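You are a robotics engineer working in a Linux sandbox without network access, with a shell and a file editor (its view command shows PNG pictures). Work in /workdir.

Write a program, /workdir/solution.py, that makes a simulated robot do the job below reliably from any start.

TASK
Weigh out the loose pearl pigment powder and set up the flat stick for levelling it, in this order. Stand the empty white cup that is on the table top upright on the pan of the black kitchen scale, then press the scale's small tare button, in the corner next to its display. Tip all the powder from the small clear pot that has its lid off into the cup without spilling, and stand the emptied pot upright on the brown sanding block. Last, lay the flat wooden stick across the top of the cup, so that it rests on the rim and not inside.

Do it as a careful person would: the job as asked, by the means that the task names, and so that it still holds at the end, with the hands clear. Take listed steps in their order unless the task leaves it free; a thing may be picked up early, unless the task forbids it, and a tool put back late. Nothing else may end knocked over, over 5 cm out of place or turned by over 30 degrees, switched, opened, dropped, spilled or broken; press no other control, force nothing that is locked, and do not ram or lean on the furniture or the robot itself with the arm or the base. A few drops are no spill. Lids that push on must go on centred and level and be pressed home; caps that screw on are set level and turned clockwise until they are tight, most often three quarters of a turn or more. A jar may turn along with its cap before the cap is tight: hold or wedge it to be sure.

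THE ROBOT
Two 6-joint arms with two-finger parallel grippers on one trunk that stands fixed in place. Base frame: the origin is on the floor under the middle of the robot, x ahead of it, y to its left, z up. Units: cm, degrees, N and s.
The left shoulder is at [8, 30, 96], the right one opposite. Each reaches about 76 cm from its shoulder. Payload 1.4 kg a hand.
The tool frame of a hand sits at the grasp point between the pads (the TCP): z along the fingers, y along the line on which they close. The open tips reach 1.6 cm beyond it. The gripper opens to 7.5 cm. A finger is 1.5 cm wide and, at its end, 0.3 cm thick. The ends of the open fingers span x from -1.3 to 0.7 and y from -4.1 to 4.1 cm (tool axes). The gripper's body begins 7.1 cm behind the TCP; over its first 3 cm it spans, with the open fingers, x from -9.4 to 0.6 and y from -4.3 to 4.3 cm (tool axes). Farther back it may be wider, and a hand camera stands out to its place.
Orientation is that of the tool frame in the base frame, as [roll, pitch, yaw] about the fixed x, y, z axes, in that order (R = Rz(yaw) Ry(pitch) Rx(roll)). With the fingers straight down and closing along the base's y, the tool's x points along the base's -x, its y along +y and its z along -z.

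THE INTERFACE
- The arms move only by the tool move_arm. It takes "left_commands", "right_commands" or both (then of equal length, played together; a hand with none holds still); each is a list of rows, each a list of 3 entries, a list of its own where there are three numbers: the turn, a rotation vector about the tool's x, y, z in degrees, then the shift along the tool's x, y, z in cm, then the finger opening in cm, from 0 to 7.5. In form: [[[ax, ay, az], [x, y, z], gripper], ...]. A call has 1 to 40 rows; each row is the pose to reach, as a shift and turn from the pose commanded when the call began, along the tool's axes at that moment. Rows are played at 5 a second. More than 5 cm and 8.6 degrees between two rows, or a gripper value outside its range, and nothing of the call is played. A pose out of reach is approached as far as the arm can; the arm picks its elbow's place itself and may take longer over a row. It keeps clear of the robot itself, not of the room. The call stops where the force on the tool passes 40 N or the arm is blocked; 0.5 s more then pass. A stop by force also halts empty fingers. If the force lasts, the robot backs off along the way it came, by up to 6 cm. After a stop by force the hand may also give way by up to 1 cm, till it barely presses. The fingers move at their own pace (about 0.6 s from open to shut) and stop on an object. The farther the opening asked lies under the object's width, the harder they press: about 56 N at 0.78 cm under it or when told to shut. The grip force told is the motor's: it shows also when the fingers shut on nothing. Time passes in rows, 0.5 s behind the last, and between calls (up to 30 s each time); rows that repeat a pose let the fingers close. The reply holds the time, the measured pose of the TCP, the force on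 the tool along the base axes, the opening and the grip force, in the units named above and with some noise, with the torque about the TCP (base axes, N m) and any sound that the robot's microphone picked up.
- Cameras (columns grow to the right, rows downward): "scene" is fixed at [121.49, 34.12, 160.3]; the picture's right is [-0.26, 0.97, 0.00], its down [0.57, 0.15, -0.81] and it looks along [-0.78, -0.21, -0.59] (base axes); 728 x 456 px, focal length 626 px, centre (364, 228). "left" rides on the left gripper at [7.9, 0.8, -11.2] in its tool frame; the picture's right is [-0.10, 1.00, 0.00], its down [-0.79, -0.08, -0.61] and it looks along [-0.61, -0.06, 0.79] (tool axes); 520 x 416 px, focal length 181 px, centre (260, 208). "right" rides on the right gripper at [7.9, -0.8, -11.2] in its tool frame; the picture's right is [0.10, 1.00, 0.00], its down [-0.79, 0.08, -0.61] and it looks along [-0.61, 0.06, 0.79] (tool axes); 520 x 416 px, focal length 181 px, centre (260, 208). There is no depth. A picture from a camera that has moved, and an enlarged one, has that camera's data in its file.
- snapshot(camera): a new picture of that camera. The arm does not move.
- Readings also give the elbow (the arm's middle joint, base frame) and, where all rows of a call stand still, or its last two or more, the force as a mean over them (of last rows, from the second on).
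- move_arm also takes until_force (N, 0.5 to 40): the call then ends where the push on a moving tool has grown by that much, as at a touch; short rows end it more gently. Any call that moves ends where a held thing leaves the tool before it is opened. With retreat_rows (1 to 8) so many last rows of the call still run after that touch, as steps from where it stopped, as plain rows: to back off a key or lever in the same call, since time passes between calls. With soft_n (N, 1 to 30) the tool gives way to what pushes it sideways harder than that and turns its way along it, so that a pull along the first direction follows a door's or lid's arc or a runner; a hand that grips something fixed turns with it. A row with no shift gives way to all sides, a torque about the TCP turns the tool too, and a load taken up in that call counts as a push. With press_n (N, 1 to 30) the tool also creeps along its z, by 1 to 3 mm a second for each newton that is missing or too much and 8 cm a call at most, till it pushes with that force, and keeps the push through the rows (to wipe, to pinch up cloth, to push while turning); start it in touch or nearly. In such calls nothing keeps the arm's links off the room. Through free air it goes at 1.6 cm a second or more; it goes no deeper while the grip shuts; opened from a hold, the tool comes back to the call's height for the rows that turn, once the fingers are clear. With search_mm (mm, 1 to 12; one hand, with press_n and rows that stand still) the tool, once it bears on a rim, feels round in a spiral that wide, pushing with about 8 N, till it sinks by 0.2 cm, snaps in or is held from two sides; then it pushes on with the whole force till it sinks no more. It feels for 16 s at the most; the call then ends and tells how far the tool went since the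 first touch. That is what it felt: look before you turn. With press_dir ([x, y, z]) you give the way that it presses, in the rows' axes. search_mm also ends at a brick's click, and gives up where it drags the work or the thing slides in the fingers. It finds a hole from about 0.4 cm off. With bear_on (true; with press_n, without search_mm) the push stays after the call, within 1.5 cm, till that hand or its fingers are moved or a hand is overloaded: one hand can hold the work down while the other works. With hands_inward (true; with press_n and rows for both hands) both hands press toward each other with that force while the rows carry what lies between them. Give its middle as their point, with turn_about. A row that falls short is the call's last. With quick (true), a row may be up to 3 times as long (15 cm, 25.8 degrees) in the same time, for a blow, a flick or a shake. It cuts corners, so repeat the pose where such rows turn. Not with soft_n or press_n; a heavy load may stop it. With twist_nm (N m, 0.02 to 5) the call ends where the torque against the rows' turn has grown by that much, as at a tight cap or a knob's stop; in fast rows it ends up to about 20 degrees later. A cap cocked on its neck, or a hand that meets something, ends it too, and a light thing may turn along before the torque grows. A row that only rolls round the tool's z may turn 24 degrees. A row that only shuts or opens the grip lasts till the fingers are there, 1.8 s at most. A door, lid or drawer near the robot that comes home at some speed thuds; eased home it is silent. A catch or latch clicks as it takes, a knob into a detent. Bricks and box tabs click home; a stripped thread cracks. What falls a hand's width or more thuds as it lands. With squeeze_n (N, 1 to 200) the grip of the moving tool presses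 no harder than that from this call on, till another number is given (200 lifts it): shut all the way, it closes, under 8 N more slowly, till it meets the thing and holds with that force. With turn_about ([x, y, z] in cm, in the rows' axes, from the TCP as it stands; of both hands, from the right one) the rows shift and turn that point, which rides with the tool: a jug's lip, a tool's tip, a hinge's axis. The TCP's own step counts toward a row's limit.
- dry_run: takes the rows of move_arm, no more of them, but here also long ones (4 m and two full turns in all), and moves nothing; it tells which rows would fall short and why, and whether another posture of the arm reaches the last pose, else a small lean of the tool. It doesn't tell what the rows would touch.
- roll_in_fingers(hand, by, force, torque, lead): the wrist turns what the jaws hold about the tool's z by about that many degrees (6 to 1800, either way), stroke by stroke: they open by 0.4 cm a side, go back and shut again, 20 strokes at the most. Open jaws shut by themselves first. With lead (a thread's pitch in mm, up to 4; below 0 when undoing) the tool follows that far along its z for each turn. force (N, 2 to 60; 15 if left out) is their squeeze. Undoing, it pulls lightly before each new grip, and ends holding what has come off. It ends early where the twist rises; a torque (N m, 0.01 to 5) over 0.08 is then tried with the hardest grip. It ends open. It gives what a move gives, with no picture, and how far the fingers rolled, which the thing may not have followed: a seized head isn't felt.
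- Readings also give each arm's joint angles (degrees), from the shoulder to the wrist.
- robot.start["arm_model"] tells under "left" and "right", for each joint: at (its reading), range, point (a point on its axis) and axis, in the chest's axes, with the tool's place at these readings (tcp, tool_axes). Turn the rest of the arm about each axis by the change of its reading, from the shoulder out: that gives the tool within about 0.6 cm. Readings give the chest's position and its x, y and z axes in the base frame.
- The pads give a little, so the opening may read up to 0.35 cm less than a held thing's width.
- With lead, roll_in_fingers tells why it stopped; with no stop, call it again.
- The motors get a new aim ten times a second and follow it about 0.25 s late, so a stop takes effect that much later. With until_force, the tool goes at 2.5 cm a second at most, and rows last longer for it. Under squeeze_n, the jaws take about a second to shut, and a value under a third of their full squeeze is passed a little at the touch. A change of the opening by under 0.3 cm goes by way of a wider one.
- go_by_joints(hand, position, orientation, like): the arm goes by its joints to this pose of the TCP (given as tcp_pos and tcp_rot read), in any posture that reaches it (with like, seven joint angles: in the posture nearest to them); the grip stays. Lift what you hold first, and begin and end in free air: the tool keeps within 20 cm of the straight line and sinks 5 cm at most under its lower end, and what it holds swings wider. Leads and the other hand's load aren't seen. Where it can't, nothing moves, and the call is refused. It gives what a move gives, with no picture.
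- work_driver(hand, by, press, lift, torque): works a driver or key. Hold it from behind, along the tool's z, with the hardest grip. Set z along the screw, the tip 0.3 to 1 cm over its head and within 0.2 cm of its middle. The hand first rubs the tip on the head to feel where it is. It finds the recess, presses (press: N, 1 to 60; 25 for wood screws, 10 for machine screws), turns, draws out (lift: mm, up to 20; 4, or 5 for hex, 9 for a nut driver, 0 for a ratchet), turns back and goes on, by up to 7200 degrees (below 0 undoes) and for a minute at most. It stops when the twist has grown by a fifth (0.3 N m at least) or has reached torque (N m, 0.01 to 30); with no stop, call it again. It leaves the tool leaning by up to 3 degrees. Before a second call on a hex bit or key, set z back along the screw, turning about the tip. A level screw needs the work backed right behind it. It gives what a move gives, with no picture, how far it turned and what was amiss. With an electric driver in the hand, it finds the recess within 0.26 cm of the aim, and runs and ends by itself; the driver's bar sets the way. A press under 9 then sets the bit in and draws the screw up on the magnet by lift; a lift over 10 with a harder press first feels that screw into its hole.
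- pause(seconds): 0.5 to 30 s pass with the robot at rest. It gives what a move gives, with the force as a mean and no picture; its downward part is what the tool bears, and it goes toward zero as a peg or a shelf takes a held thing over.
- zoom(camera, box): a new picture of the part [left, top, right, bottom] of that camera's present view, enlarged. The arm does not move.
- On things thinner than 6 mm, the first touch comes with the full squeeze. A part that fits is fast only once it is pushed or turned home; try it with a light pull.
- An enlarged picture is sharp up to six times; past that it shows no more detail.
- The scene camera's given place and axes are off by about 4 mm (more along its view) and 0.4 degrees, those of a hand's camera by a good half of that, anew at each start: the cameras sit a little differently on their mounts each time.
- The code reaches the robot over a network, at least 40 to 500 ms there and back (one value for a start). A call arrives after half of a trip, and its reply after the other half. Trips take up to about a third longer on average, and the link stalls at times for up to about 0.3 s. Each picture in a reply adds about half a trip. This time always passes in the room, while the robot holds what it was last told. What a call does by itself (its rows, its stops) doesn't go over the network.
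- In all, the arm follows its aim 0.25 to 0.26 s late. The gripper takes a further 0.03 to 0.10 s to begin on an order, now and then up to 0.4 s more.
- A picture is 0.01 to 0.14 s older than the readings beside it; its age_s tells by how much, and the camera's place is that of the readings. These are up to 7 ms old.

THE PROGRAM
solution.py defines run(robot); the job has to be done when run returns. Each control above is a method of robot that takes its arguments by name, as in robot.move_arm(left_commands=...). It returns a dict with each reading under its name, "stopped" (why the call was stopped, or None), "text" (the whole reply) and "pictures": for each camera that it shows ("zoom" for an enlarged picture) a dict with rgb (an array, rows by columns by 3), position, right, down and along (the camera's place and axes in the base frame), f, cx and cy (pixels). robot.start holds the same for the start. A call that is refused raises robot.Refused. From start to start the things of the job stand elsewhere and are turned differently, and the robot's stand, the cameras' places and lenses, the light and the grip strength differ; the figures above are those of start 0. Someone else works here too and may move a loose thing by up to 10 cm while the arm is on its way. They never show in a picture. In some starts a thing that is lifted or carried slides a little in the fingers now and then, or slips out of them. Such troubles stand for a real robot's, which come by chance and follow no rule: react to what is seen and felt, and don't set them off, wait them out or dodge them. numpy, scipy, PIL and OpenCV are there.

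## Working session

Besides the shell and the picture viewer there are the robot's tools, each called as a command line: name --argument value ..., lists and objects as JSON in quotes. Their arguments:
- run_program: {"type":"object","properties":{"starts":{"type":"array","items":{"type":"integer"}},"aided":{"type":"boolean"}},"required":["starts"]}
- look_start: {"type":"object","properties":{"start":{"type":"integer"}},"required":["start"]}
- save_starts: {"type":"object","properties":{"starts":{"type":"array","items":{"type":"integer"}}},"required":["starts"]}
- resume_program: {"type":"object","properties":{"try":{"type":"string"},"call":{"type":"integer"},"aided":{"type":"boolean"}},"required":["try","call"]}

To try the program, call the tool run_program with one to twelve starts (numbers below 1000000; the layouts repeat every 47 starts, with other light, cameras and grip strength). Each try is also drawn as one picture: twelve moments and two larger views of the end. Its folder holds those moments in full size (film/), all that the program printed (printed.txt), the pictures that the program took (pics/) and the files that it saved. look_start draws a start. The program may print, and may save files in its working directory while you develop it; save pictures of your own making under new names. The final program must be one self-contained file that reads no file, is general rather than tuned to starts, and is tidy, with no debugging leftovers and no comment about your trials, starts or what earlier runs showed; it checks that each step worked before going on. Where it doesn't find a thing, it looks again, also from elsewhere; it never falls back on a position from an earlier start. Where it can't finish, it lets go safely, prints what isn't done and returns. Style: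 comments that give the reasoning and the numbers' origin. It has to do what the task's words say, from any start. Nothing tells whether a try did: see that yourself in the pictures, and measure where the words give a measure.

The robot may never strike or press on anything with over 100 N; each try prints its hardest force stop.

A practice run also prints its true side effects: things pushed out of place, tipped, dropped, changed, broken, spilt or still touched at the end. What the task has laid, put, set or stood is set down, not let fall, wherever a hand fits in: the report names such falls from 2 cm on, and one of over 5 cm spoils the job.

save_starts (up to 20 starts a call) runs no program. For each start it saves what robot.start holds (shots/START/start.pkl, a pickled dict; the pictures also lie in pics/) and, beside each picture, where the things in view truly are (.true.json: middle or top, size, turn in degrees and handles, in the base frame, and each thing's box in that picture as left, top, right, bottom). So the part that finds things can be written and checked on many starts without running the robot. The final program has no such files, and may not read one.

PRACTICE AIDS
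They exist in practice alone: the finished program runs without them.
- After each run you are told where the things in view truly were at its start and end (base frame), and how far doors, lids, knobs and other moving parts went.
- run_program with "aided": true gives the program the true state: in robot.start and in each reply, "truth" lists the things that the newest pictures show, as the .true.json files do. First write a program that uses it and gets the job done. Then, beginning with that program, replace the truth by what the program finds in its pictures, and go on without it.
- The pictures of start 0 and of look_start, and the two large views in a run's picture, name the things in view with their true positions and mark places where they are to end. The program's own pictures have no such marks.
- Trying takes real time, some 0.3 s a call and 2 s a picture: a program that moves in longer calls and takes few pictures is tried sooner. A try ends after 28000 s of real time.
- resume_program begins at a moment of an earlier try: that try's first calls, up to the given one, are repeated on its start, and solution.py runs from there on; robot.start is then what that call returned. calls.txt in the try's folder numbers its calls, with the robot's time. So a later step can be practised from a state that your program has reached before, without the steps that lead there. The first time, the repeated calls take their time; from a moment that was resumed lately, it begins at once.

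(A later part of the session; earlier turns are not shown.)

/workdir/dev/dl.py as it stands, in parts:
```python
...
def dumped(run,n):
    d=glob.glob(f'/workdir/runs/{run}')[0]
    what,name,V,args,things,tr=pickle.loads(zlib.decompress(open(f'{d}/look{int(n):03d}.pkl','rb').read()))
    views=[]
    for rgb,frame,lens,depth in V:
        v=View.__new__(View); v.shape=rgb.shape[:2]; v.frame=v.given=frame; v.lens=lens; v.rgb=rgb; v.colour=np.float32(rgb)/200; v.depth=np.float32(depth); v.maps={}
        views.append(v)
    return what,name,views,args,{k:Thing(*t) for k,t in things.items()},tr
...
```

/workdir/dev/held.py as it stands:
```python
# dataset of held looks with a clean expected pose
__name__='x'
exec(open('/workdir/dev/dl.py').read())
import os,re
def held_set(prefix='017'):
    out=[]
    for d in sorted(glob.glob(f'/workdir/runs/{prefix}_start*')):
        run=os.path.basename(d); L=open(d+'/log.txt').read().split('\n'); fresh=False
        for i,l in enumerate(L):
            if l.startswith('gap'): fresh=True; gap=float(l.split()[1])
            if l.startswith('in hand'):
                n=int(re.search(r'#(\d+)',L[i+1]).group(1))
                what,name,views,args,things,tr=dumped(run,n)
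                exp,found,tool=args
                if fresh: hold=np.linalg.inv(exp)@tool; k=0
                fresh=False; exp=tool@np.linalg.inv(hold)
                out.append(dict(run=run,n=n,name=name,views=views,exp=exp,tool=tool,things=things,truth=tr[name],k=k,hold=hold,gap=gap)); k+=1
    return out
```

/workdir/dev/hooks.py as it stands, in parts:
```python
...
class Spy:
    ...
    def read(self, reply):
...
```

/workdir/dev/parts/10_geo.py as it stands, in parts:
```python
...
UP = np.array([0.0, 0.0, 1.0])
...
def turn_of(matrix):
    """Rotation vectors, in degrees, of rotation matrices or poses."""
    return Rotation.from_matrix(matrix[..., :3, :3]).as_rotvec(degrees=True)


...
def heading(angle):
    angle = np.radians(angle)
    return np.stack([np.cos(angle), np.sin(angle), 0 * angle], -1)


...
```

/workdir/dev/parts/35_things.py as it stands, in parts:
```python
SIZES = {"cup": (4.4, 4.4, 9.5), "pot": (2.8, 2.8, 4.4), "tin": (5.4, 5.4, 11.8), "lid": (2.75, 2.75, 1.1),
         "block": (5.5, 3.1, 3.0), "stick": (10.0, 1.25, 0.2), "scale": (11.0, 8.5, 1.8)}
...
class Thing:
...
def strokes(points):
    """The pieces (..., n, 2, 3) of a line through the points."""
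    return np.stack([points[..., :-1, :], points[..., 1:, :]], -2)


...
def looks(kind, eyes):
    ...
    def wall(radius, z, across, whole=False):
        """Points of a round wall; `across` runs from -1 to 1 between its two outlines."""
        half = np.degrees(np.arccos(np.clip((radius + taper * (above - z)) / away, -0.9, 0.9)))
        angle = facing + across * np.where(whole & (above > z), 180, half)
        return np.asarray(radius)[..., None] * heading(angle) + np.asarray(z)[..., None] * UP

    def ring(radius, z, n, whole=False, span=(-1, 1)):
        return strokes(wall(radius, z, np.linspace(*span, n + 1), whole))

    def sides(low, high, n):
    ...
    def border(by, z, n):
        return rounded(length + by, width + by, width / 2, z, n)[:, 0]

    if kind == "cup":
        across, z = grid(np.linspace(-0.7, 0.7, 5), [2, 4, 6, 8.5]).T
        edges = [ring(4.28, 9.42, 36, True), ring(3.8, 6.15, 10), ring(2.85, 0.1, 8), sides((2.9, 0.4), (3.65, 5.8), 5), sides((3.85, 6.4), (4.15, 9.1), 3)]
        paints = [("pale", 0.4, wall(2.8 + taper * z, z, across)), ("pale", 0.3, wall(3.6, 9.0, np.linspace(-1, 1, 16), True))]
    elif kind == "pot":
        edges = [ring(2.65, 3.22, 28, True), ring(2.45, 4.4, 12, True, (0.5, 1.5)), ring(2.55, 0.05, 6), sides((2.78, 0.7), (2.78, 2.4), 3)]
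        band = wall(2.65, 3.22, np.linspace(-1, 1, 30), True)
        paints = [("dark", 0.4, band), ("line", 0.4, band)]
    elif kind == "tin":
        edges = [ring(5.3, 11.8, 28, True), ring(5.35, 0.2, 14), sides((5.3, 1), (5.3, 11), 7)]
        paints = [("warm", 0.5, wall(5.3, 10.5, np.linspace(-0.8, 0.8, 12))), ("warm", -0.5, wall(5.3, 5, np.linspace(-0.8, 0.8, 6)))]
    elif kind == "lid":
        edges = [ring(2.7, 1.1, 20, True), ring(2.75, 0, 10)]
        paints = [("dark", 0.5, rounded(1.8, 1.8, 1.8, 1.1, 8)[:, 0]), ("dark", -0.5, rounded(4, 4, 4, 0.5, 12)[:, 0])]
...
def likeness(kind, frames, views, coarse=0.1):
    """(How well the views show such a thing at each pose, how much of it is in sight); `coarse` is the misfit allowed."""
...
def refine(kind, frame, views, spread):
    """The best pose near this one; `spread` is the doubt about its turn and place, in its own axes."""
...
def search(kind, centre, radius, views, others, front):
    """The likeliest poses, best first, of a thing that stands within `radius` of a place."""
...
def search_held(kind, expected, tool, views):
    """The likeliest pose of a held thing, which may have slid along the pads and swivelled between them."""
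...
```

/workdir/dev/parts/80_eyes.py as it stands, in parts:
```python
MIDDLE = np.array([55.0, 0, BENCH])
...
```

View /workdir/dev/m0.png

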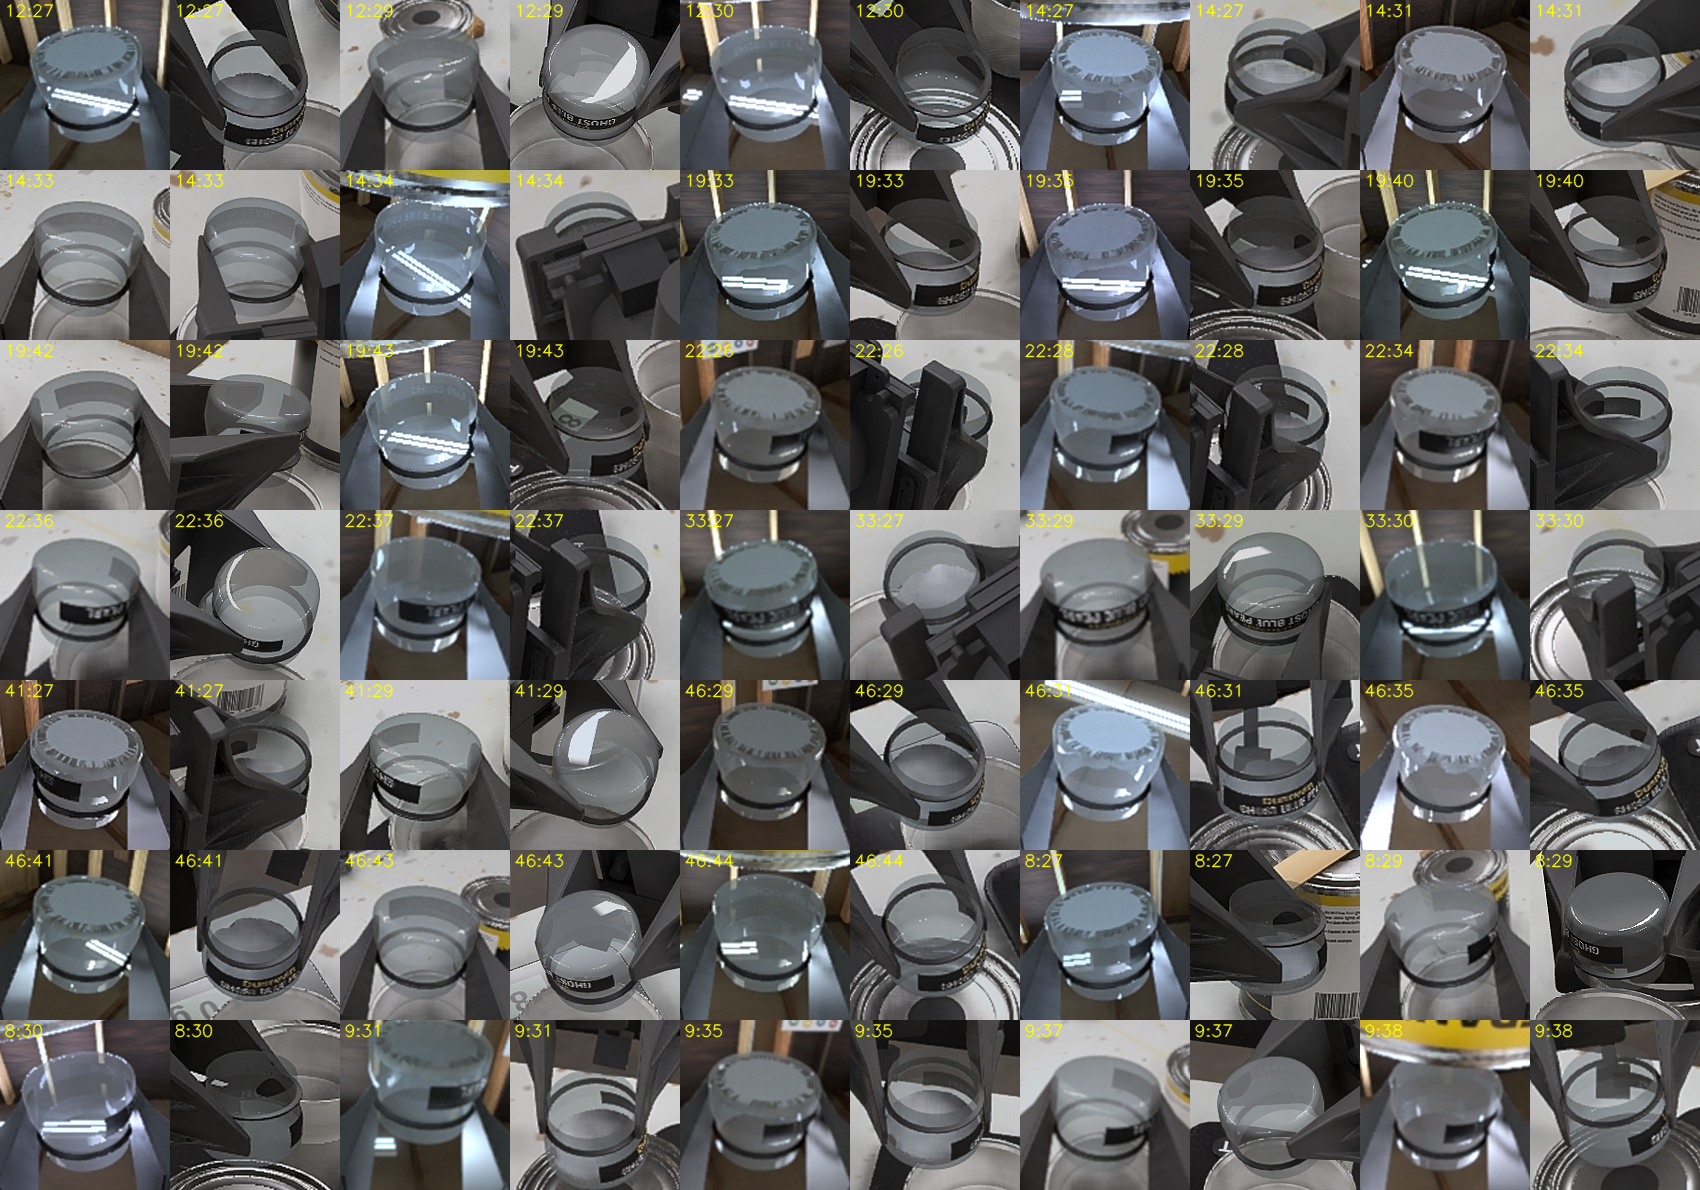

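```bash
cd /workdir && cp -r dev/parts dev/parts_v2 && python3 - <<'EOF'
import re
p='dev/parts/35_things.py'; s=open(p).read()
s=s.replace('''    def ring(radius, z, n, whole=False, span=(-1, 1)):
        return strokes(wall(radius, z, np.linspace(*span, n + 1), whole))
''','''    def ring(radius, z, n, whole=False):
        return strokes(wall(radius, z, np.linspace(-1, 1, n + 1), whole))

    def end(radius, z, n):
        """The outline of a round end: its far half if the end faces the camera, else its near half."""
        far = (above - z) * (z - height / 2) > 0
        return strokes(radius * heading(facing + 180 * far + np.linspace(-80, 80, n + 1)) + z * UP)
''')
s=s.replace('''ring(2.45, 4.4, 12, True, (0.5, 1.5)), ring(2.55, 0.05, 6), sides''','''end(2.45, 4.4, 12), end(2.6, 0.12, 12), sides''')
open(p,'w').write(s)
EOF
cat > dev/t7.py <<'EOF'
exec(open('/workdir/dev/held.py').read())
D=[d for d in held_set() if d['name']==sys.argv[1]]
for d in D:
    name=d['name']; exp=d['exp']; V=d['views']; t=Thing(name,exp)
    err=(t.foot+t.top)/2-d['truth'][0]
    tilt=np.degrees(np.arccos(exp[2,2]))
    s0=[likeness(name,exp[None],[v],.3) for v in V]
    s=likeness(name,exp[None],V,.3)
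    n=refine(name,exp,V,[1.5,1.5,0,.2,.2,.2]); w=search_held(name,exp,d['tool'],V)
    rel=lambda f:'%s %4.0f'%((np.linalg.inv(exp)@f)[:3,3]+(np.linalg.inv(exp)@f)[:3,2]*SIZES[name][2]/2-UP*SIZES[name][2]/2,np.linalg.norm(turn_of(np.linalg.inv(exp)@f)))
    print('%5s:%2d k%d %s err %-20s tilt %3.0f/%3.0f| h %5.2f(%.2f) s %5.2f(%.2f) both %5.2f | narrow %.2f | wide %.2f (%.2f) %s'%(d['run'][9:],d['n'],d['k'],'P' if abs(d['hold'][2,2])<.3 else 'T',err,tilt,d['truth'][3],s0[0][0][0],s0[0][1][0],s0[1][0][0],s0[1][1][0],s[0][0],n.score,w.score,likeness(name,w.frame[None],V)[1][0],rel(w.frame)))
EOF
time python3 dev/t7.py pot
```

```text
   12:26 k0 P err [-0.38  0.94  0.17]  tilt   1/  1| h  0.40(0.76) s  0.42(0.91) both  0.41 | narrow 0.27 | wide 0.27 (1.62) [0.14 0.23 0.1 ]    1
   12:27 k1 P err [-0.57  1.    0.5 ]  tilt   0/  0| h -0.00(1.00) s  0.03(0.93) both  0.02 | narrow 0.32 | wide 0.33 (1.88) [ 0.02  0.14 -0.43]    4
   12:29 k2 P err [-0.57  1.24 -0.03]  tilt 171/171| h -0.03(1.00) s  0.72(0.91) both  0.33 | narrow 0.47 | wide 0.47 (1.90) [ 0.2   0.06 -0.04]    1
   12:30 k3 P err [-0.43  0.79  0.39]  tilt   4/  4| h -0.12(0.98) s  0.06(0.93) both -0.03 | narrow 0.22 | wide 0.21 (1.86) [ 0.26  0.16 -0.11]    1
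   12:38 k0 T err [-1.22  0.58 -0.11]  tilt   1/  1| h -0.12(1.00) s -0.41(0.26) both -0.26 | narrow 0.31 | wide 0.31 (1.33) [ 0.76 -0.25  0.13]    3
   12:39 k1 T err [-0.74  1.62 -0.11]  tilt   2/  2| h -0.05(0.98) s -0.20(0.88) both -0.13 | narrow 0.00 | wide 0.42 (1.84) [ 1.21 -0.09  0.3 ]    3
   14:26 k0 P err [0.03 0.44 0.06]     tilt   0/  1| h -0.30(0.00) s  0.47(0.69) both  0.47 | narrow 0.22 | wide 0.32 (0.67) [ 0.16 -0.19 -1.47]    3
   14:27 k1 P err [-0.03  0.67 -0.03]  tilt   5/  5| h  0.40(0.78) s  0.01(0.62) both  0.24 | narrow 0.24 | wide 0.37 (1.34) [-0.04 -0.07 -0.6 ]    9
   14:30 k0 P err [0.16 0.4  0.03]     tilt   1/  1| h -0.30(0.00) s  0.45(0.50) both  0.45 | narrow 0.29 | wide 0.28 (0.48) [-0.   -0.05 -0.04]    2
   14:31 k1 P err [-0.    0.5   0.11]  tilt   2/  2| h  0.18(0.97) s  0.46(0.79) both  0.32 | narrow 0.33 | wide 0.33 (1.78) [ 0.04  0.04 -0.24]    4
   14:33 k2 P err [-0.32  0.65  0.57]  tilt 166/167| h  0.65(1.00) s  0.96(0.62) both  0.77 | narrow 0.51 | wide 0.51 (1.55) [0.2  0.07 0.25]    2
   14:34 k3 P err [ 0.01  0.41 -0.01]  tilt   7/  7| h  0.29(0.76) s  0.52(0.34) both  0.42 | narrow 0.38 | wide 0.48 (1.00) [-0.25  0.15 -0.64]   29
   14:38 k0 T err [-0.06  0.49  2.35]  tilt   0/  0| h -0.97(0.86) s -0.49(0.36) both -0.88 | narrow -0.37 | wide 0.23 (1.50) [ 0.03 -0.13 -2.28]    0
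   19:32 k0 P err [ 0.19 -0.06  0.11]  tilt   1/  1| h  0.76(0.74) s  0.40(0.91) both  0.57 | narrow 0.32 | wide 0.32 (1.67) [-0.06 -0.07 -0.11]    2
   19:33 k1 P err [ 0.25  0.18 -0.01]  tilt   2/  2| h  0.54(0.98) s -0.12(0.88) both  0.21 | narrow 0.39 | wide 0.39 (1.90) [-0.25 -0.2  -0.18]    1
   19:35 k2 P err [ 0.15 -0.01 -0.08]  tilt   1/  1| h  0.44(0.98) s  0.17(0.88) both  0.31 | narrow 0.24 | wide 0.24 (1.88) [-0.06 -0.19  0.12]    2
   19:39 k0 P err [ 0.06 -0.26  0.16]  tilt   1/  1| h  0.75(0.74) s  0.30(0.91) both  0.52 | narrow 0.30 | wide 0.30 (1.62) [ 0.13 -0.01  0.02]    1
   19:40 k1 P err [ 0.16 -0.   -0.16]  tilt   1/  1| h  0.61(1.00) s  0.23(0.90) both  0.42 | narrow 0.28 | wide 0.27 (1.88) [-0.05 -0.14  0.11]    1
   19:42 k2 P err [-0.1   0.06  0.14]  tilt 170/170| h  0.54(0.98) s  0.25(0.57) both  0.44 | narrow 0.34 | wide 0.34 (1.53) [-0.01  0.11  0.23]    1
   19:43 k3 P err [ 0.13 -0.14  0.01]  tilt   3/  3| h  0.63(0.91) s  0.34(0.88) both  0.48 | narrow 0.27 | wide 0.27 (1.81) [ 0.08 -0.11  0.16]    2
   19:47 k0 T err [ 0.04  0.17 -0.16]  tilt   1/  1| h  0.07(0.98) s -0.01(0.59) both  0.04 | narrow 0.26 | wide 0.26 (1.60) [-0.16 -0.28  0.09]    2
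   19:48 k1 T err [ 0.13  0.08 -0.05]  tilt   2/  2| h  0.22(1.00) s  0.55(0.93) both  0.38 | narrow 0.39 | wide 0.39 (1.91) [ 0.05 -0.2   0.12]    0
   22:25 k0 P err [2.01 1.59 0.06]     tilt   0/  0| h  0.02(0.59) s  0.27(0.64) both  0.14 | narrow 0.29 | wide 0.29 (1.26) [ 0.08 -0.02 -0.27]    3
   22:26 k1 P err [1.42 1.52 0.16]     tilt   4/  4| h  0.20(1.00) s  0.08(0.14) both  0.28 | narrow 0.50 | wide 0.50 (1.10) [ 0.19 -0.13 -0.16]    3
   22:28 k2 P err [1.97 1.31 0.15]     tilt   0/  1| h -0.07(0.93) s  0.52(0.45) both  0.14 | narrow 0.20 | wide 0.24 (1.28) [ 0.12 -0.05 -0.31]    4
   22:33 k0 P err [ 1.88  1.6  -0.04]  tilt   0/  0| h -0.12(0.45) s  0.46(0.67) both  0.22 | narrow 0.31 | wide 0.32 (1.05) [ 0.2   0.07 -0.2 ]    3
   22:34 k1 P err [1.3  1.66 0.08]     tilt   2/  2| h  0.06(1.00) s  0.59(0.47) both  0.25 | narrow 0.48 | wide 0.48 (1.52) [ 0.25 -0.13 -0.12]    2
   22:36 k2 P err [0.89 1.61 0.97]     tilt 161/161| h  0.01(1.00) s  0.15(0.71) both  0.06 | narrow 0.28 | wide 0.43 (1.76) [0.71 0.01 0.4 ]    4
   22:37 k3 P err [1.86 1.29 0.06]     tilt   3/  3| h -0.10(0.91) s  0.49(0.34) both  0.11 | narrow 0.29 | wide 0.31 (1.21) [ 0.2  -0.05 -0.23]    5
   22:44 k0 T err [1.88 1.61 0.08]     tilt   0/  0| h -0.15(0.95) s  0.32(0.34) both -0.02 | narrow 0.37 | wide 0.37 (1.28) [0.06 0.14 0.1 ]    1
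   22:45 k1 T err [ 2.67  1.36 -0.19]  tilt   2/  2| h -0.26(0.95) s  0.11(0.17) both -0.13 | narrow 0.43 | wide 0.42 (1.10) [ 0.01 -0.    0.26]    1
   24:26 k0 P err [0.97 0.83 0.03]     tilt   0/  0| h  0.32(0.33) s  0.33(0.91) both  0.37 | narrow 0.30 | wide 0.38 (1.47) [ 1.36 -0.13  2.18]    4
   33:26 k0 P err [ 1.22 -0.21 -0.02]  tilt   0/  0| h  0.60(0.71) s  0.19(0.53) both  0.42 | narrow 0.39 | wide 0.38 (1.19) [-0.16 -0.1  -0.36]    2
   33:27 k1 P err [ 1.39 -0.4  -0.09]  tilt   3/  3| h  0.65(0.91) s  0.28(0.60) both  0.47 | narrow 0.38 | wide 0.39 (1.60) [ 0.13 -0.17  0.09]    4
   33:29 k2 P err [ 1.3  -0.72  0.11]  tilt 169/170| h  0.29(0.93) s  0.79(0.71) both  0.50 | narrow 0.46 | wide 0.46 (1.72) [ 0.04 -0.29  0.01]    2
   33:30 k3 P err [ 1.18 -0.39 -0.06]  tilt   0/  1| h  0.53(0.91) s  0.26(0.53) both  0.41 | narrow 0.29 | wide 0.41 (0.88) [-0.96  0.03 -2.52]   23
   33:36 k0 T err [ 2.4  -0.87 -0.05]  tilt   0/  0| h  0.42(0.93) s -0.22(0.03) both  0.44 | narrow 0.34 | wide 0.42 (0.84) [ 2.2  -0.16 -0.09]    2
   33:37 k1 T err [ 2.07 -1.09  0.07]  tilt   1/  0| h  0.49(0.93) s -0.09(0.09) both  0.50 | narrow 0.33 | wide 0.40 (0.86) [ 1.47 -0.31  0.01]    1
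   33:42 k0 T err [ 0.85 -0.66 -0.03]  tilt   0/  0| h  0.42(0.98) s  0.40(0.33) both  0.47 | narrow 0.38 | wide 0.36 (1.22) [-0.07 -0.14  0.  ]    1
   33:43 k1 T err [ 0.87 -0.89 -0.35]  tilt   2/  2| h  0.31(0.97) s  0.32(0.79) both  0.31 | narrow 0.29 | wide 0.29 (1.78) [-0.05 -0.18 -0.05]    0
   33:45 k2 T err [ 0.73 -1.02 -0.18]  tilt   0/  1| h  0.25(0.97) s  0.38(0.81) both  0.31 | narrow 0.28 | wide 0.28 (1.76) [ 0.01 -0.16 -0.06]    1
   33:47 k3 T err [ 0.73 -0.83  0.01]  tilt   0/  0| h  0.30(0.98) s  0.38(0.81) both  0.33 | narrow 0.30 | wide 0.30 (1.76) [-0.07 -0.2  -0.07]    0
   33:49 k4 T err [ 0.79 -1.06 -0.23]  tilt   2/  2| h  0.36(0.98) s  0.46(0.83) both  0.40 | narrow 0.31 | wide 0.31 (1.72) [ 0.08 -0.27 -0.04]    1
   41:26 k0 P err [-0.9  -0.83  0.12]  tilt   0/  1| h  0.62(0.36) s  0.25(0.72) both  0.44 | narrow 0.19 | wide 0.26 (1.12) [-0.14 -0.1  -0.09]    7
   41:27 k1 P err [-0.82 -0.45  0.08]  tilt   2/  2| h  0.71(1.00) s  0.09(0.47) both  0.51 | narrow 0.36 | wide 0.46 (1.45) [-0.1  -0.2  -0.05]    1
   41:29 k2 P err [-1.02 -0.83  0.31]  tilt 156/157| h  0.60(0.98) s  0.19(0.71) both  0.45 | narrow 0.44 | wide 0.44 (1.72) [ 0.28 -0.12  0.34]    0
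   46:28 k0 P err [1.12 1.42 0.02]     tilt   0/  0| h -0.00(0.76) s  0.53(0.91) both  0.27 | narrow 0.20 | wide 0.37 (1.55) [-0.74 -0.05 -1.45]   28
   46:29 k1 P err [0.68 1.47 0.21]     tilt   4/  4| h  0.12(1.00) s  0.20(0.83) both  0.16 | narrow 0.35 | wide 0.35 (1.86) [ 0.03 -0.02 -0.47]    2
   46:31 k2 P err [ 1.18  1.67 -0.03]  tilt  19/ 19| h -0.04(1.00) s  0.08(0.90) both  0.02 | narrow 0.05 | wide 0.08 (1.93) [ 0.31 -0.01 -0.08]    4
   46:34 k0 P err [ 1.26  1.38 -0.01]  tilt   0/  0| h  0.06(0.71) s  0.59(0.91) both  0.33 | narrow 0.17 | wide 0.34 (1.45) [-0.78  0.06 -1.43]   14
   46:35 k1 P err [1.43 1.25 0.02]     tilt  14/ 14| h -0.02(1.00) s  0.01(0.88) both  0.00 | narrow 0.02 | wide 0.16 (1.76) [ 0.08  0.05 -0.6 ]   15
   46:40 k0 P err [ 1.18  1.29 -0.09]  tilt   0/  0| h  0.01(0.74) s  0.70(0.91) both  0.36 | narrow 0.27 | wide 0.28 (1.57) [-0.2   0.13 -0.47]    4
   46:41 k1 P err [0.65 1.37 0.36]     tilt   4/  3| h -0.03(1.00) s  0.28(0.93) both  0.12 | narrow 0.44 | wide 0.44 (1.91) [0.37 0.01 0.01]    1
   46:43 k2 P err [0.42 1.53 1.07]     tilt 171/169| h  0.60(1.00) s  0.27(0.83) both  0.47 | narrow 0.26 | wide 0.46 (1.83) [ 0.59 -0.04  0.76]    3
   46:44 k3 P err [ 1.24  1.32 -0.02]  tilt   2/  2| h  0.06(0.79) s  0.57(0.90) both  0.31 | narrow 0.15 | wide 0.23 (1.67) [-0.03 -0.03 -0.55]    8
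   46:48 k0 T err [1.11 1.54 0.07]     tilt   0/  0| h  0.48(0.98) s  0.39(0.88) both  0.43 | narrow 0.36 | wide 0.36 (1.83) [ 0.02 -0.21 -0.02]    0
   46:49 k1 T err [1.88 1.56 0.  ]     tilt   1/  2| h  0.44(0.97) s  0.19(0.79) both  0.32 | narrow 0.27 | wide 0.27 (1.76) [ 0.31 -0.5  -0.03]    2
    8:26 k0 P err [ 0.04 -0.01  0.02]  tilt   1/  1| h  0.71(0.64) s -0.06(0.90) both  0.28 | narrow 0.26 | wide 0.36 (1.50) [-0.39 -0.03 -0.47]    3
    8:27 k1 P err [ 0.1  -0.   -0.08]  tilt   3/  3| h  0.71(0.91) s  0.08(0.83) both  0.40 | narrow 0.24 | wide 0.24 (1.81) [ 0.   -0.12 -0.05]    1
    8:29 k2 P err [-0.01 -0.59 -0.15]  tilt 168/170| h  0.62(0.93) s  0.50(0.93) both  0.56 | narrow 0.44 | wide 0.42 (1.83) [-0.12 -0.11 -0.08]    3
    8:30 k3 P err [ 0.05 -0.11  0.04]  tilt   3/  3| h  0.34(0.88) s -0.03(0.88) both  0.15 | narrow 0.26 | wide 0.33 (1.72) [-0.32 -0.16 -0.18]    4
    8:34 k0 T err [-0.24 -0.37 -0.13]  tilt   1/  0| h  0.53(1.00) s  0.19(0.48) both  0.44 | narrow 0.38 | wide 0.38 (1.50) [ 0.09 -0.02  0.04]    2
    8:35 k1 T err [-0.61 -0.55  0.02]  tilt   0/  1| h  0.47(1.00) s  0.40(0.47) both  0.47 | narrow 0.40 | wide 0.40 (1.41) [ 0.01 -0.22  0.04]    1
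    9:26 k0 P err [-1.07  0.42 -0.04]  tilt   0/  0| h  0.12(0.76) s  0.29(0.93) both  0.21 | narrow 0.29 | wide 0.29 (1.60) [-0.04 -0.36  0.02]    3
    9:30 k0 P err [-0.97  0.32  2.03]  tilt   0/  0| h -0.71(0.66) s -0.27(0.91) both -0.46 | narrow -0.36 | wide 0.49 (1.45) [ 0.35 -0.06 -1.54]    3
    9:31 k1 P err [-0.93  0.48  2.05]  tilt   5/  4| h -0.60(0.95) s -0.27(0.91) both -0.44 | narrow -0.27 | wide 0.48 (1.83) [ 0.29 -0.07 -1.68]    1
    9:34 k0 P err [-1.02  0.06  0.05]  tilt   0/  0| h  0.57(0.76) s  0.51(0.93) both  0.54 | narrow 0.30 | wide 0.38 (1.64) [-0.05 -0.13 -0.1 ]    1
    9:35 k1 P err [-1.19  0.26 -0.01]  tilt   3/  3| h  0.51(1.00) s  0.53(0.93) both  0.51 | narrow 0.43 | wide 0.44 (1.91) [ 0.33 -0.14  0.26]    2
    9:37 k2 P err [-1.36  0.15  0.75]  tilt 168/168| h  0.33(1.00) s -0.09(0.69) both  0.18 | narrow 0.40 | wide 0.44 (1.79) [ 0.28 -0.07  0.61]    3
    9:38 k3 P err [-1.08  0.12  0.02]  tilt   5/  5| h  0.71(0.78) s  0.56(0.95) both  0.62 | narrow 0.35 | wide 0.43 (1.60) [-0.39 -0.13 -0.37]    3
    9:42 k0 T err [-0.98  0.18 -0.02]  tilt   0/  1| h  0.27(0.97) s  0.70(0.86) both  0.48 | narrow 0.39 | wide 0.39 (1.83) [ 0.04 -0.05  0.1 ]    0
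    9:43 k1 T err [-1.   -0.3   0.56]  tilt   0/  4| h -0.60(0.97) s -0.00(0.60) both -0.37 | narrow 0.29 | wide 0.30 (1.47) [-0.29 -0.3  -0.6 ]    2
real	0m40.183s
user	0m36.759s
sys	0m3.451s
```

```bash
cd /workdir && grep -c "" runs/017*/log.txt | head -12; grep -E "TRUTH (block|scale|lid)" runs/01[0-7]*/log.txt | head; for f in runs/017*/log.txt; do echo $f; grep -E "TRUTH (cup|pot|stick)" $f | awk '!s[$2]++' ; done; ls runs/017_start9 | head -80 | tr '\n' ' '
```

```text
runs/017_start10/log.txt:8
runs/017_start12/log.txt:216
runs/017_start14/log.txt:245
runs/017_start19/log.txt:263
runs/017_start22/log.txt:307
runs/017_start24/log.txt:145
runs/017_start3/log.txt:124
runs/017_start33/log.txt:268
runs/017_start41/log.txt:161
runs/017_start46/log.txt:285
runs/017_start8/log.txt:213
runs/017_start9/log.txt:251
runs/017_start10/log.txt
runs/017_start12/log.txt
    TRUTH cup [61.3 34.2 94.8] [90.0, 99.6] -85.0 1
    TRUTH pot [ 54.2   2.2 104. ] [101.8, 106.2] 55.0 0
    TRUTH stick [ 47.8  43.1 104. ] [103.9, 104.2] -105.0 1
runs/017_start14/log.txt
    TRUTH cup [68.4 18.3 94.8] [89.9, 99.8] 172.0 3
    TRUTH pot [ 56.2 -14.6 105.7] [103.5, 108.0] 88.0 1
runs/017_start19/log.txt
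    TRUTH cup [65.9 28.5 94.7] [90.0, 99.5] -90.0 0
    TRUTH pot [ 59.2  -2.2 104. ] [101.8, 106.2] 82.0 0
    TRUTH stick [ 52.9  37.8 104.2] [104.1, 104.4] -105.0 0
runs/017_start22/log.txt
    TRUTH cup [68.1 11.5 94.9] [89.8, 99.9] -69.0 3
    TRUTH pot [ 61.2 -25.9 104. ] [101.8, 106.2] -177.0 0
    TRUTH stick [ 53.   18.1 102.1] [102.0, 102.2] -105.0 0
runs/017_start24/log.txt
    TRUTH cup [69.7 -2.1 94.8] [89.9, 99.7] -22.0 2
    TRUTH pot [ 55.4 -23.2 104. ] [101.8, 106.2] 116.0 0
runs/017_start3/log.txt
    TRUTH cup [65.8 25.1 94.8] [89.8, 99.9] -85.0 3
runs/017_start33/log.txt
    TRUTH cup [68.9 48.7 95. ] [89.6, 100.5] -79.0 8
    TRUTH pot [ 48.4  17.6 104. ] [101.8, 106.2] -119.0 0
    TRUTH stick [ 43.   59.7 102.2] [102.0, 102.4] -105.0 1
runs/017_start41/log.txt
    TRUTH cup [74.9  4.1 94.9] [89.7, 100.2] -28.0 6
    TRUTH pot [ 61.1 -21.9 104. ] [101.8, 106.2] 8.0 0
runs/017_start46/log.txt
    TRUTH cup [73.3 -0.9 95. ] [89.8, 100.1] -133.0 6
    TRUTH pot [ 53.8 -28.6 104. ] [101.8, 106.2] 116.0 0
    TRUTH stick [ 48.1  12.5 104. ] [103.9, 104.1] -106.0 1
runs/017_start8/log.txt
    TRUTH cup [66.4 38.6 94.8] [89.9, 99.8] -92.0 2
    TRUTH pot [ 59.4   6.9 105.5] [103.2, 107.7] 136.0 1
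    TRUTH stick [ 53.   48.  102.1] [101.9, 102.3] -105.0 1
runs/017_start9/log.txt
    TRUTH cup [68.2  6.9 94.8] [89.9, 99.8] -51.0 3
    TRUTH pot [ 49.3 -23.4 104. ] [101.8, 106.2] -155.0 0
    TRUTH stick [ 42.9  19.9 104. ] [103.9, 104.2] -105.0 0
calls.txt film film.png log.txt look001.pkl look002.pkl look003.pkl look004.pkl look005.pkl look006.pkl look007.pkl look008.pkl look009.pkl look010.pkl look011.pkl look012.pkl look013.pkl look014.pkl look015.pkl look016.pkl look017.pkl look018.pkl look019.pkl look020.pkl look021.pkl look022.pkl look023.pkl look024.pkl look025.pkl look026.pkl look027.pkl look028.pkl look029.pkl look030.pkl look031.pkl look032.pkl look033.pkl look034.pkl look035.pkl look036.pkl look037.pkl look038.pkl look039.pkl look040.pkl look041.pkl look042.pkl look043.pkl look044.pkl look045.pkl look046.pkl look047.pkl look048.pkl look049.pkl look050.pkl look051.pkl look052.pkl look053.pkl look054.pkl pics printed.txt solution.py 
```

```bash
cd /workdir && for s in 19 22 46; do echo == $s; grep -B12 "HINDERED ('" runs/017_start$s/log.txt | grep -v settle | cut -c1-170; done
```

```text
== 19
    TRUTH pot [ 59.2  -2.2 104. ] [101.8, 106.2] 82.0 0
gap 5.33
    TRUTH pot [ 59.2  -2.2 105.3] [103.0, 107.5] 82.0 1
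in hand pot [ 59.36  -2.22 103.14] [-0.02  0.02 -0.07] [ 2.37 -0.04  0.  ] 0.31
     #32 call 113 t=250 err [ 0.13 -0.11  0.03] expected err [ 0.19 -0.06  0.11]
left behind -0.37780458156139496
    TRUTH pot [ 56.2   9.5 107.5] [105.1, 109.8] 104.0 2
no match left
in hand pot [ 56.2    9.46 105.12] [-0.19 -0.17 -0.11] [-1.11 -0.46 -0.  ] 0.39
     #33 call 116 t=256 err [-0.01  0.01 -0.18] expected err [ 0.22  0.11 -0.08]
seek cup [(array([57.87, 12.34, 91.8 ]), 0.19)] [0.19, 0.18, 0.15]
     #34 call 116 t=256 err [ 0.03 -0.12  0.05]
HINDERED ('cup',)
== 22
    TRUTH stick [ 53.   18.1 102.1] [102.0, 102.2] -105.0 0
gap 0.14
    TRUTH stick [ 52.9  18.2 104. ] [103.9, 104.1] -105.0 0
in hand stick [ 53.69  19.94 103.78] [0.05 0.06 0.03] [ 0.   -1.29 -0.34] 0.46
     #50 call 189 t=446 err [ 0.79  1.74 -0.22] expected err [ 0.84  1.67 -0.24]
left behind -0.35972687260181324
    TRUTH stick [ 58.5  -6.5 106.1] [105.8, 106.4] -105.0 1
no match left
in hand stick [ 60.03  -4.53 105.57] [ 0.11 -0.61 -0.08] [-0.   -0.81  0.21] 0.52
     #51 call 192 t=452 err [ 1.53  1.97 -0.43] expected err [ 0.91  2.01 -0.36]
seek cup [(array([59.08, -5.74, 91.8 ]), 0.2)] [0.2, 0.16, 0.16]
     #52 call 192 t=452 err [1.99 2.48 0.05]
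HINDERED ('cup',)
== 46
```

```bash
cd /workdir && python3 dev/dl.py 017_start19:34 017_start22:52 017_start3:8 -3; grep -n "seek pot\|seek block" -A1 runs/017_start3/log.txt | cut -c1-170
```

```text
11:seek block [(array([ 63.75, -28.55,  90.  ]), 0.43)] [0.43, 0.12, 0.07]
12-     #6 call 6 t=7 err [-0.55  1.05  0.  ]
--
15:seek pot [(array([ 64.63, -19.54,  90.  ]), 0.42)] [0.42, 0.37, 0.28]
16-     #8 call 6 t=7 err [  3.03 -10.64 -11.8 ]
--
53:seek block [(array([ 63.87, -30.38,  90.  ]), 0.44)] [0.44, 0.44, 0.3]
54-     #14 call 38 t=113 err [-0.43 -0.78  0.  ]
--
57:seek pot [(array([ 64.88, -21.29,  90.  ]), 0.41)] [0.41, 0.29, 0.18]
58-     #16 call 38 t=113 err [  3.28 -12.39 -11.8 ]
```

View /workdir/dev/m0.png

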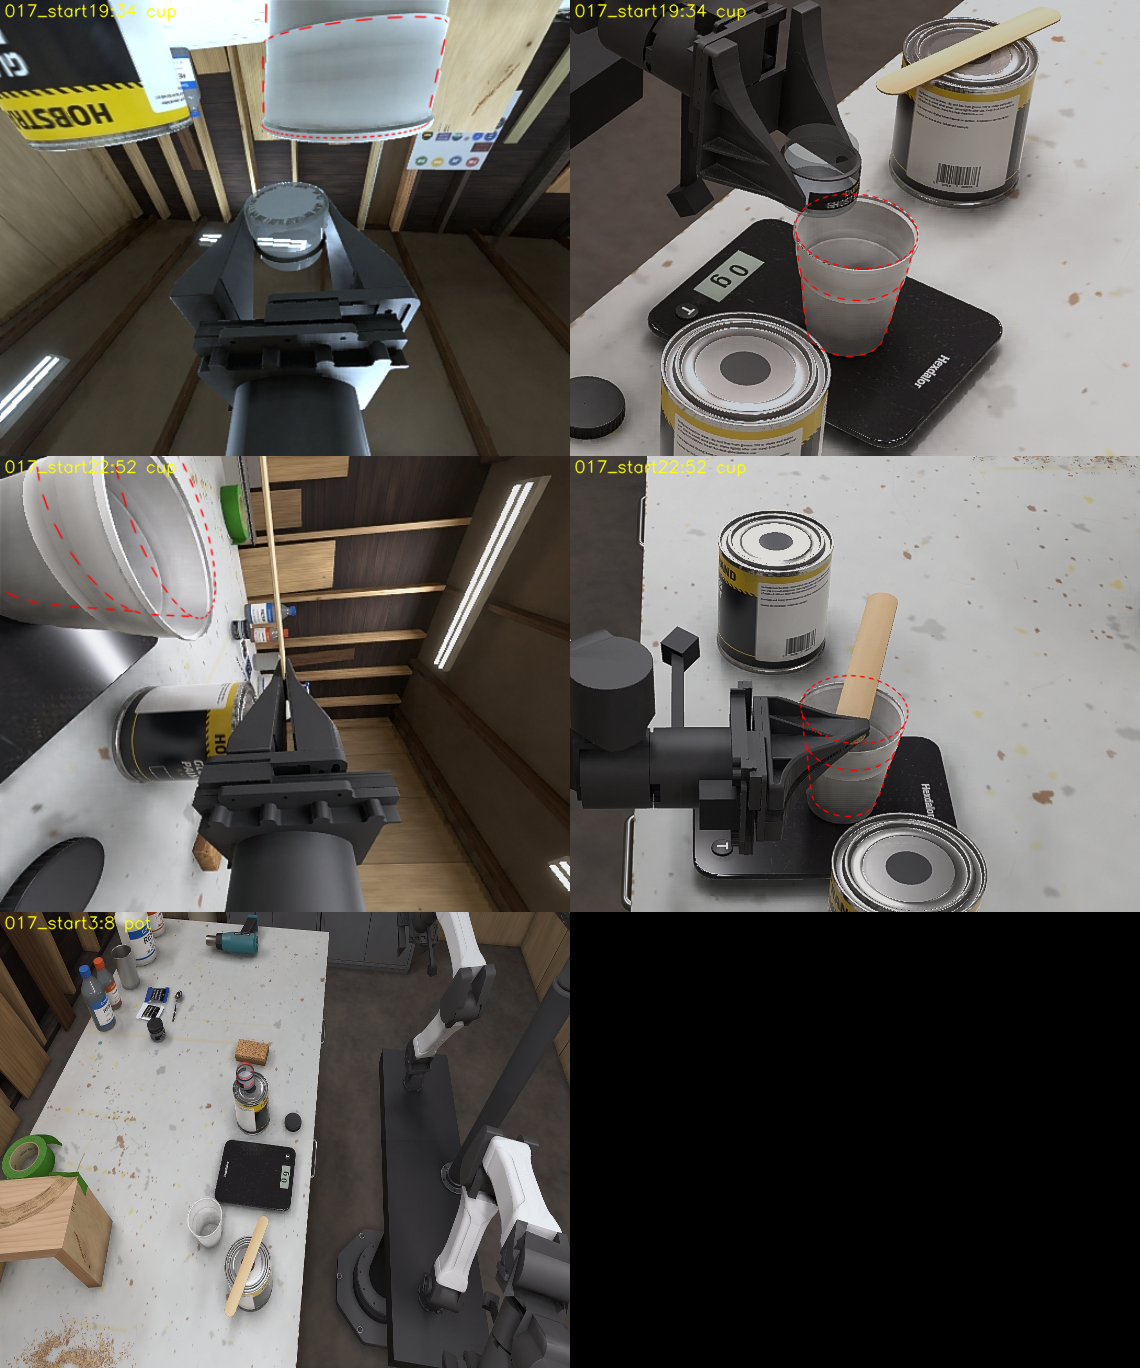

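```bash
cd /workdir && ls -la runs/017_start10; cat runs/017_start10/calls.txt | cut -c1-200; cat runs/017_start10/printed.txt; cat runs/017_start10/log.txt; cat > dev/t8.py <<'EOF'
__name__='x'
exec(open('/workdir/dev/dl.py').read())
import resource
for n in range(1,9):
    what,name,views,args,things,tr=dumped('017_start3',n); t0=time.time()
    r=search(name.split()[0],MIDDLE,75,views,[t for k,t in things.items() if k!=name],38)
    print(name,'%.1fs'%(time.time()-t0),resource.getrusage(0).ru_maxrss//1000,'MB',[(t.foot,round(float(t.score),2)) for t in r[:2]])
EOF
python3 dev/t8.py; free -m
```

```text
total 10388
drwxr-xr-x  4 agent agent    4096 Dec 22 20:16 .
drwxr-xr-x 46 agent agent    4096 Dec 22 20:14 ..
-rw-r--r--  1 agent agent      86 Jan  1  1970 calls.txt
drwxr-xr-x  2 agent agent    4096 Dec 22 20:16 film
-rw-r--r--  1 agent agent 1141150 Jan  1  1970 film.png
-rw-r--r--  1 agent agent     410 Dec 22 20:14 log.txt
-rw-r--r--  1 agent agent 2337397 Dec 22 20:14 look001.pkl
-rw-r--r--  1 agent agent 2344543 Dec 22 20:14 look002.pkl
-rw-r--r--  1 agent agent 2354538 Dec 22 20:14 look003.pkl
-rw-r--r--  1 agent agent 2358714 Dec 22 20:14 look004.pkl
drwxr-xr-x  2 agent agent    4096 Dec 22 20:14 pics
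-rw-r--r--  1 agent agent       0 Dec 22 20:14 printed.txt
-rw-r--r--  1 agent agent   69434 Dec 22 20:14 solution.py
1 1.9 s move_arm
2 7.2 s move_arm
3 7.5 s zoom
4 8.0 s zoom
5 8.4 s zoom
6 8.9 s zoom
seek tin 1 [(array([ 60.22, -16.38,  90.  ]), 0.45)] [0.45, 0.42, 0.39]
     #1 call 6 t=7 err 
seek tin 2 [(array([52.85, 25.54, 90.  ]), 0.39)] [0.39, 0.04, 0.03]
     #2 call 6 t=7 err 
seek cup [(array([70.57, 18.09, 90.  ]), 0.43)] [0.43, 0.26, 0.16]
     #3 call 6 t=7 err [-0.13  0.09  0.05]
seek scale [(array([56.07,  0.59, 90.  ]), 0.41)] [0.41, -0.03, -0.03]
     #4 call 6 t=7 err [0.07 0.09 0.  ]
tin 1 0.9s 330 MB [(array([59.65, -6.82, 90.  ]), 0.41), (array([52.74, 34.77, 90.  ]), 0.23)]
tin 2 0.8s 334 MB [(array([52.74, 34.77, 90.  ]), 0.23), (array([45.25, 48.68, 90.  ]), 0.2)]
cup 0.9s 334 MB [(array([65.67, 25.83, 90.  ]), 0.45), (array([65.04, 26.35, 90.  ]), 0.35)]
scale 1.9s 355 MB [(array([55.68, 10.13, 90.  ]), 0.49), (array([55.66,  8.31, 90.  ]), -0.04)]
stick 6.6s 403 MB [(array([ 52.85,  34.84, 101.8 ]), 0.5), (array([54.85, 29.08, 90.  ]), 0.21)]
block 1.2s 403 MB [(array([ 63.75, -28.55,  90.  ]), 0.43), (array([ 63.92, -27.16,  90.  ]), 0.12)]
lid 0.6s 403 MB [(array([46.76, -6.84, 90.  ]), 0.52), (array([ 65.24, -21.21,  90.  ]), 0.27)]
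pot 1.3s 403 MB [(array([ 64.63, -19.54,  90.  ]), 0.39), (array([ 61.23,  -8.26, 101.8 ]), 0.36)]
               total        used        free      shared  buff/cache   available
Mem:            3984         373        3483          13         351        3611
Swap:              0           0           0
```

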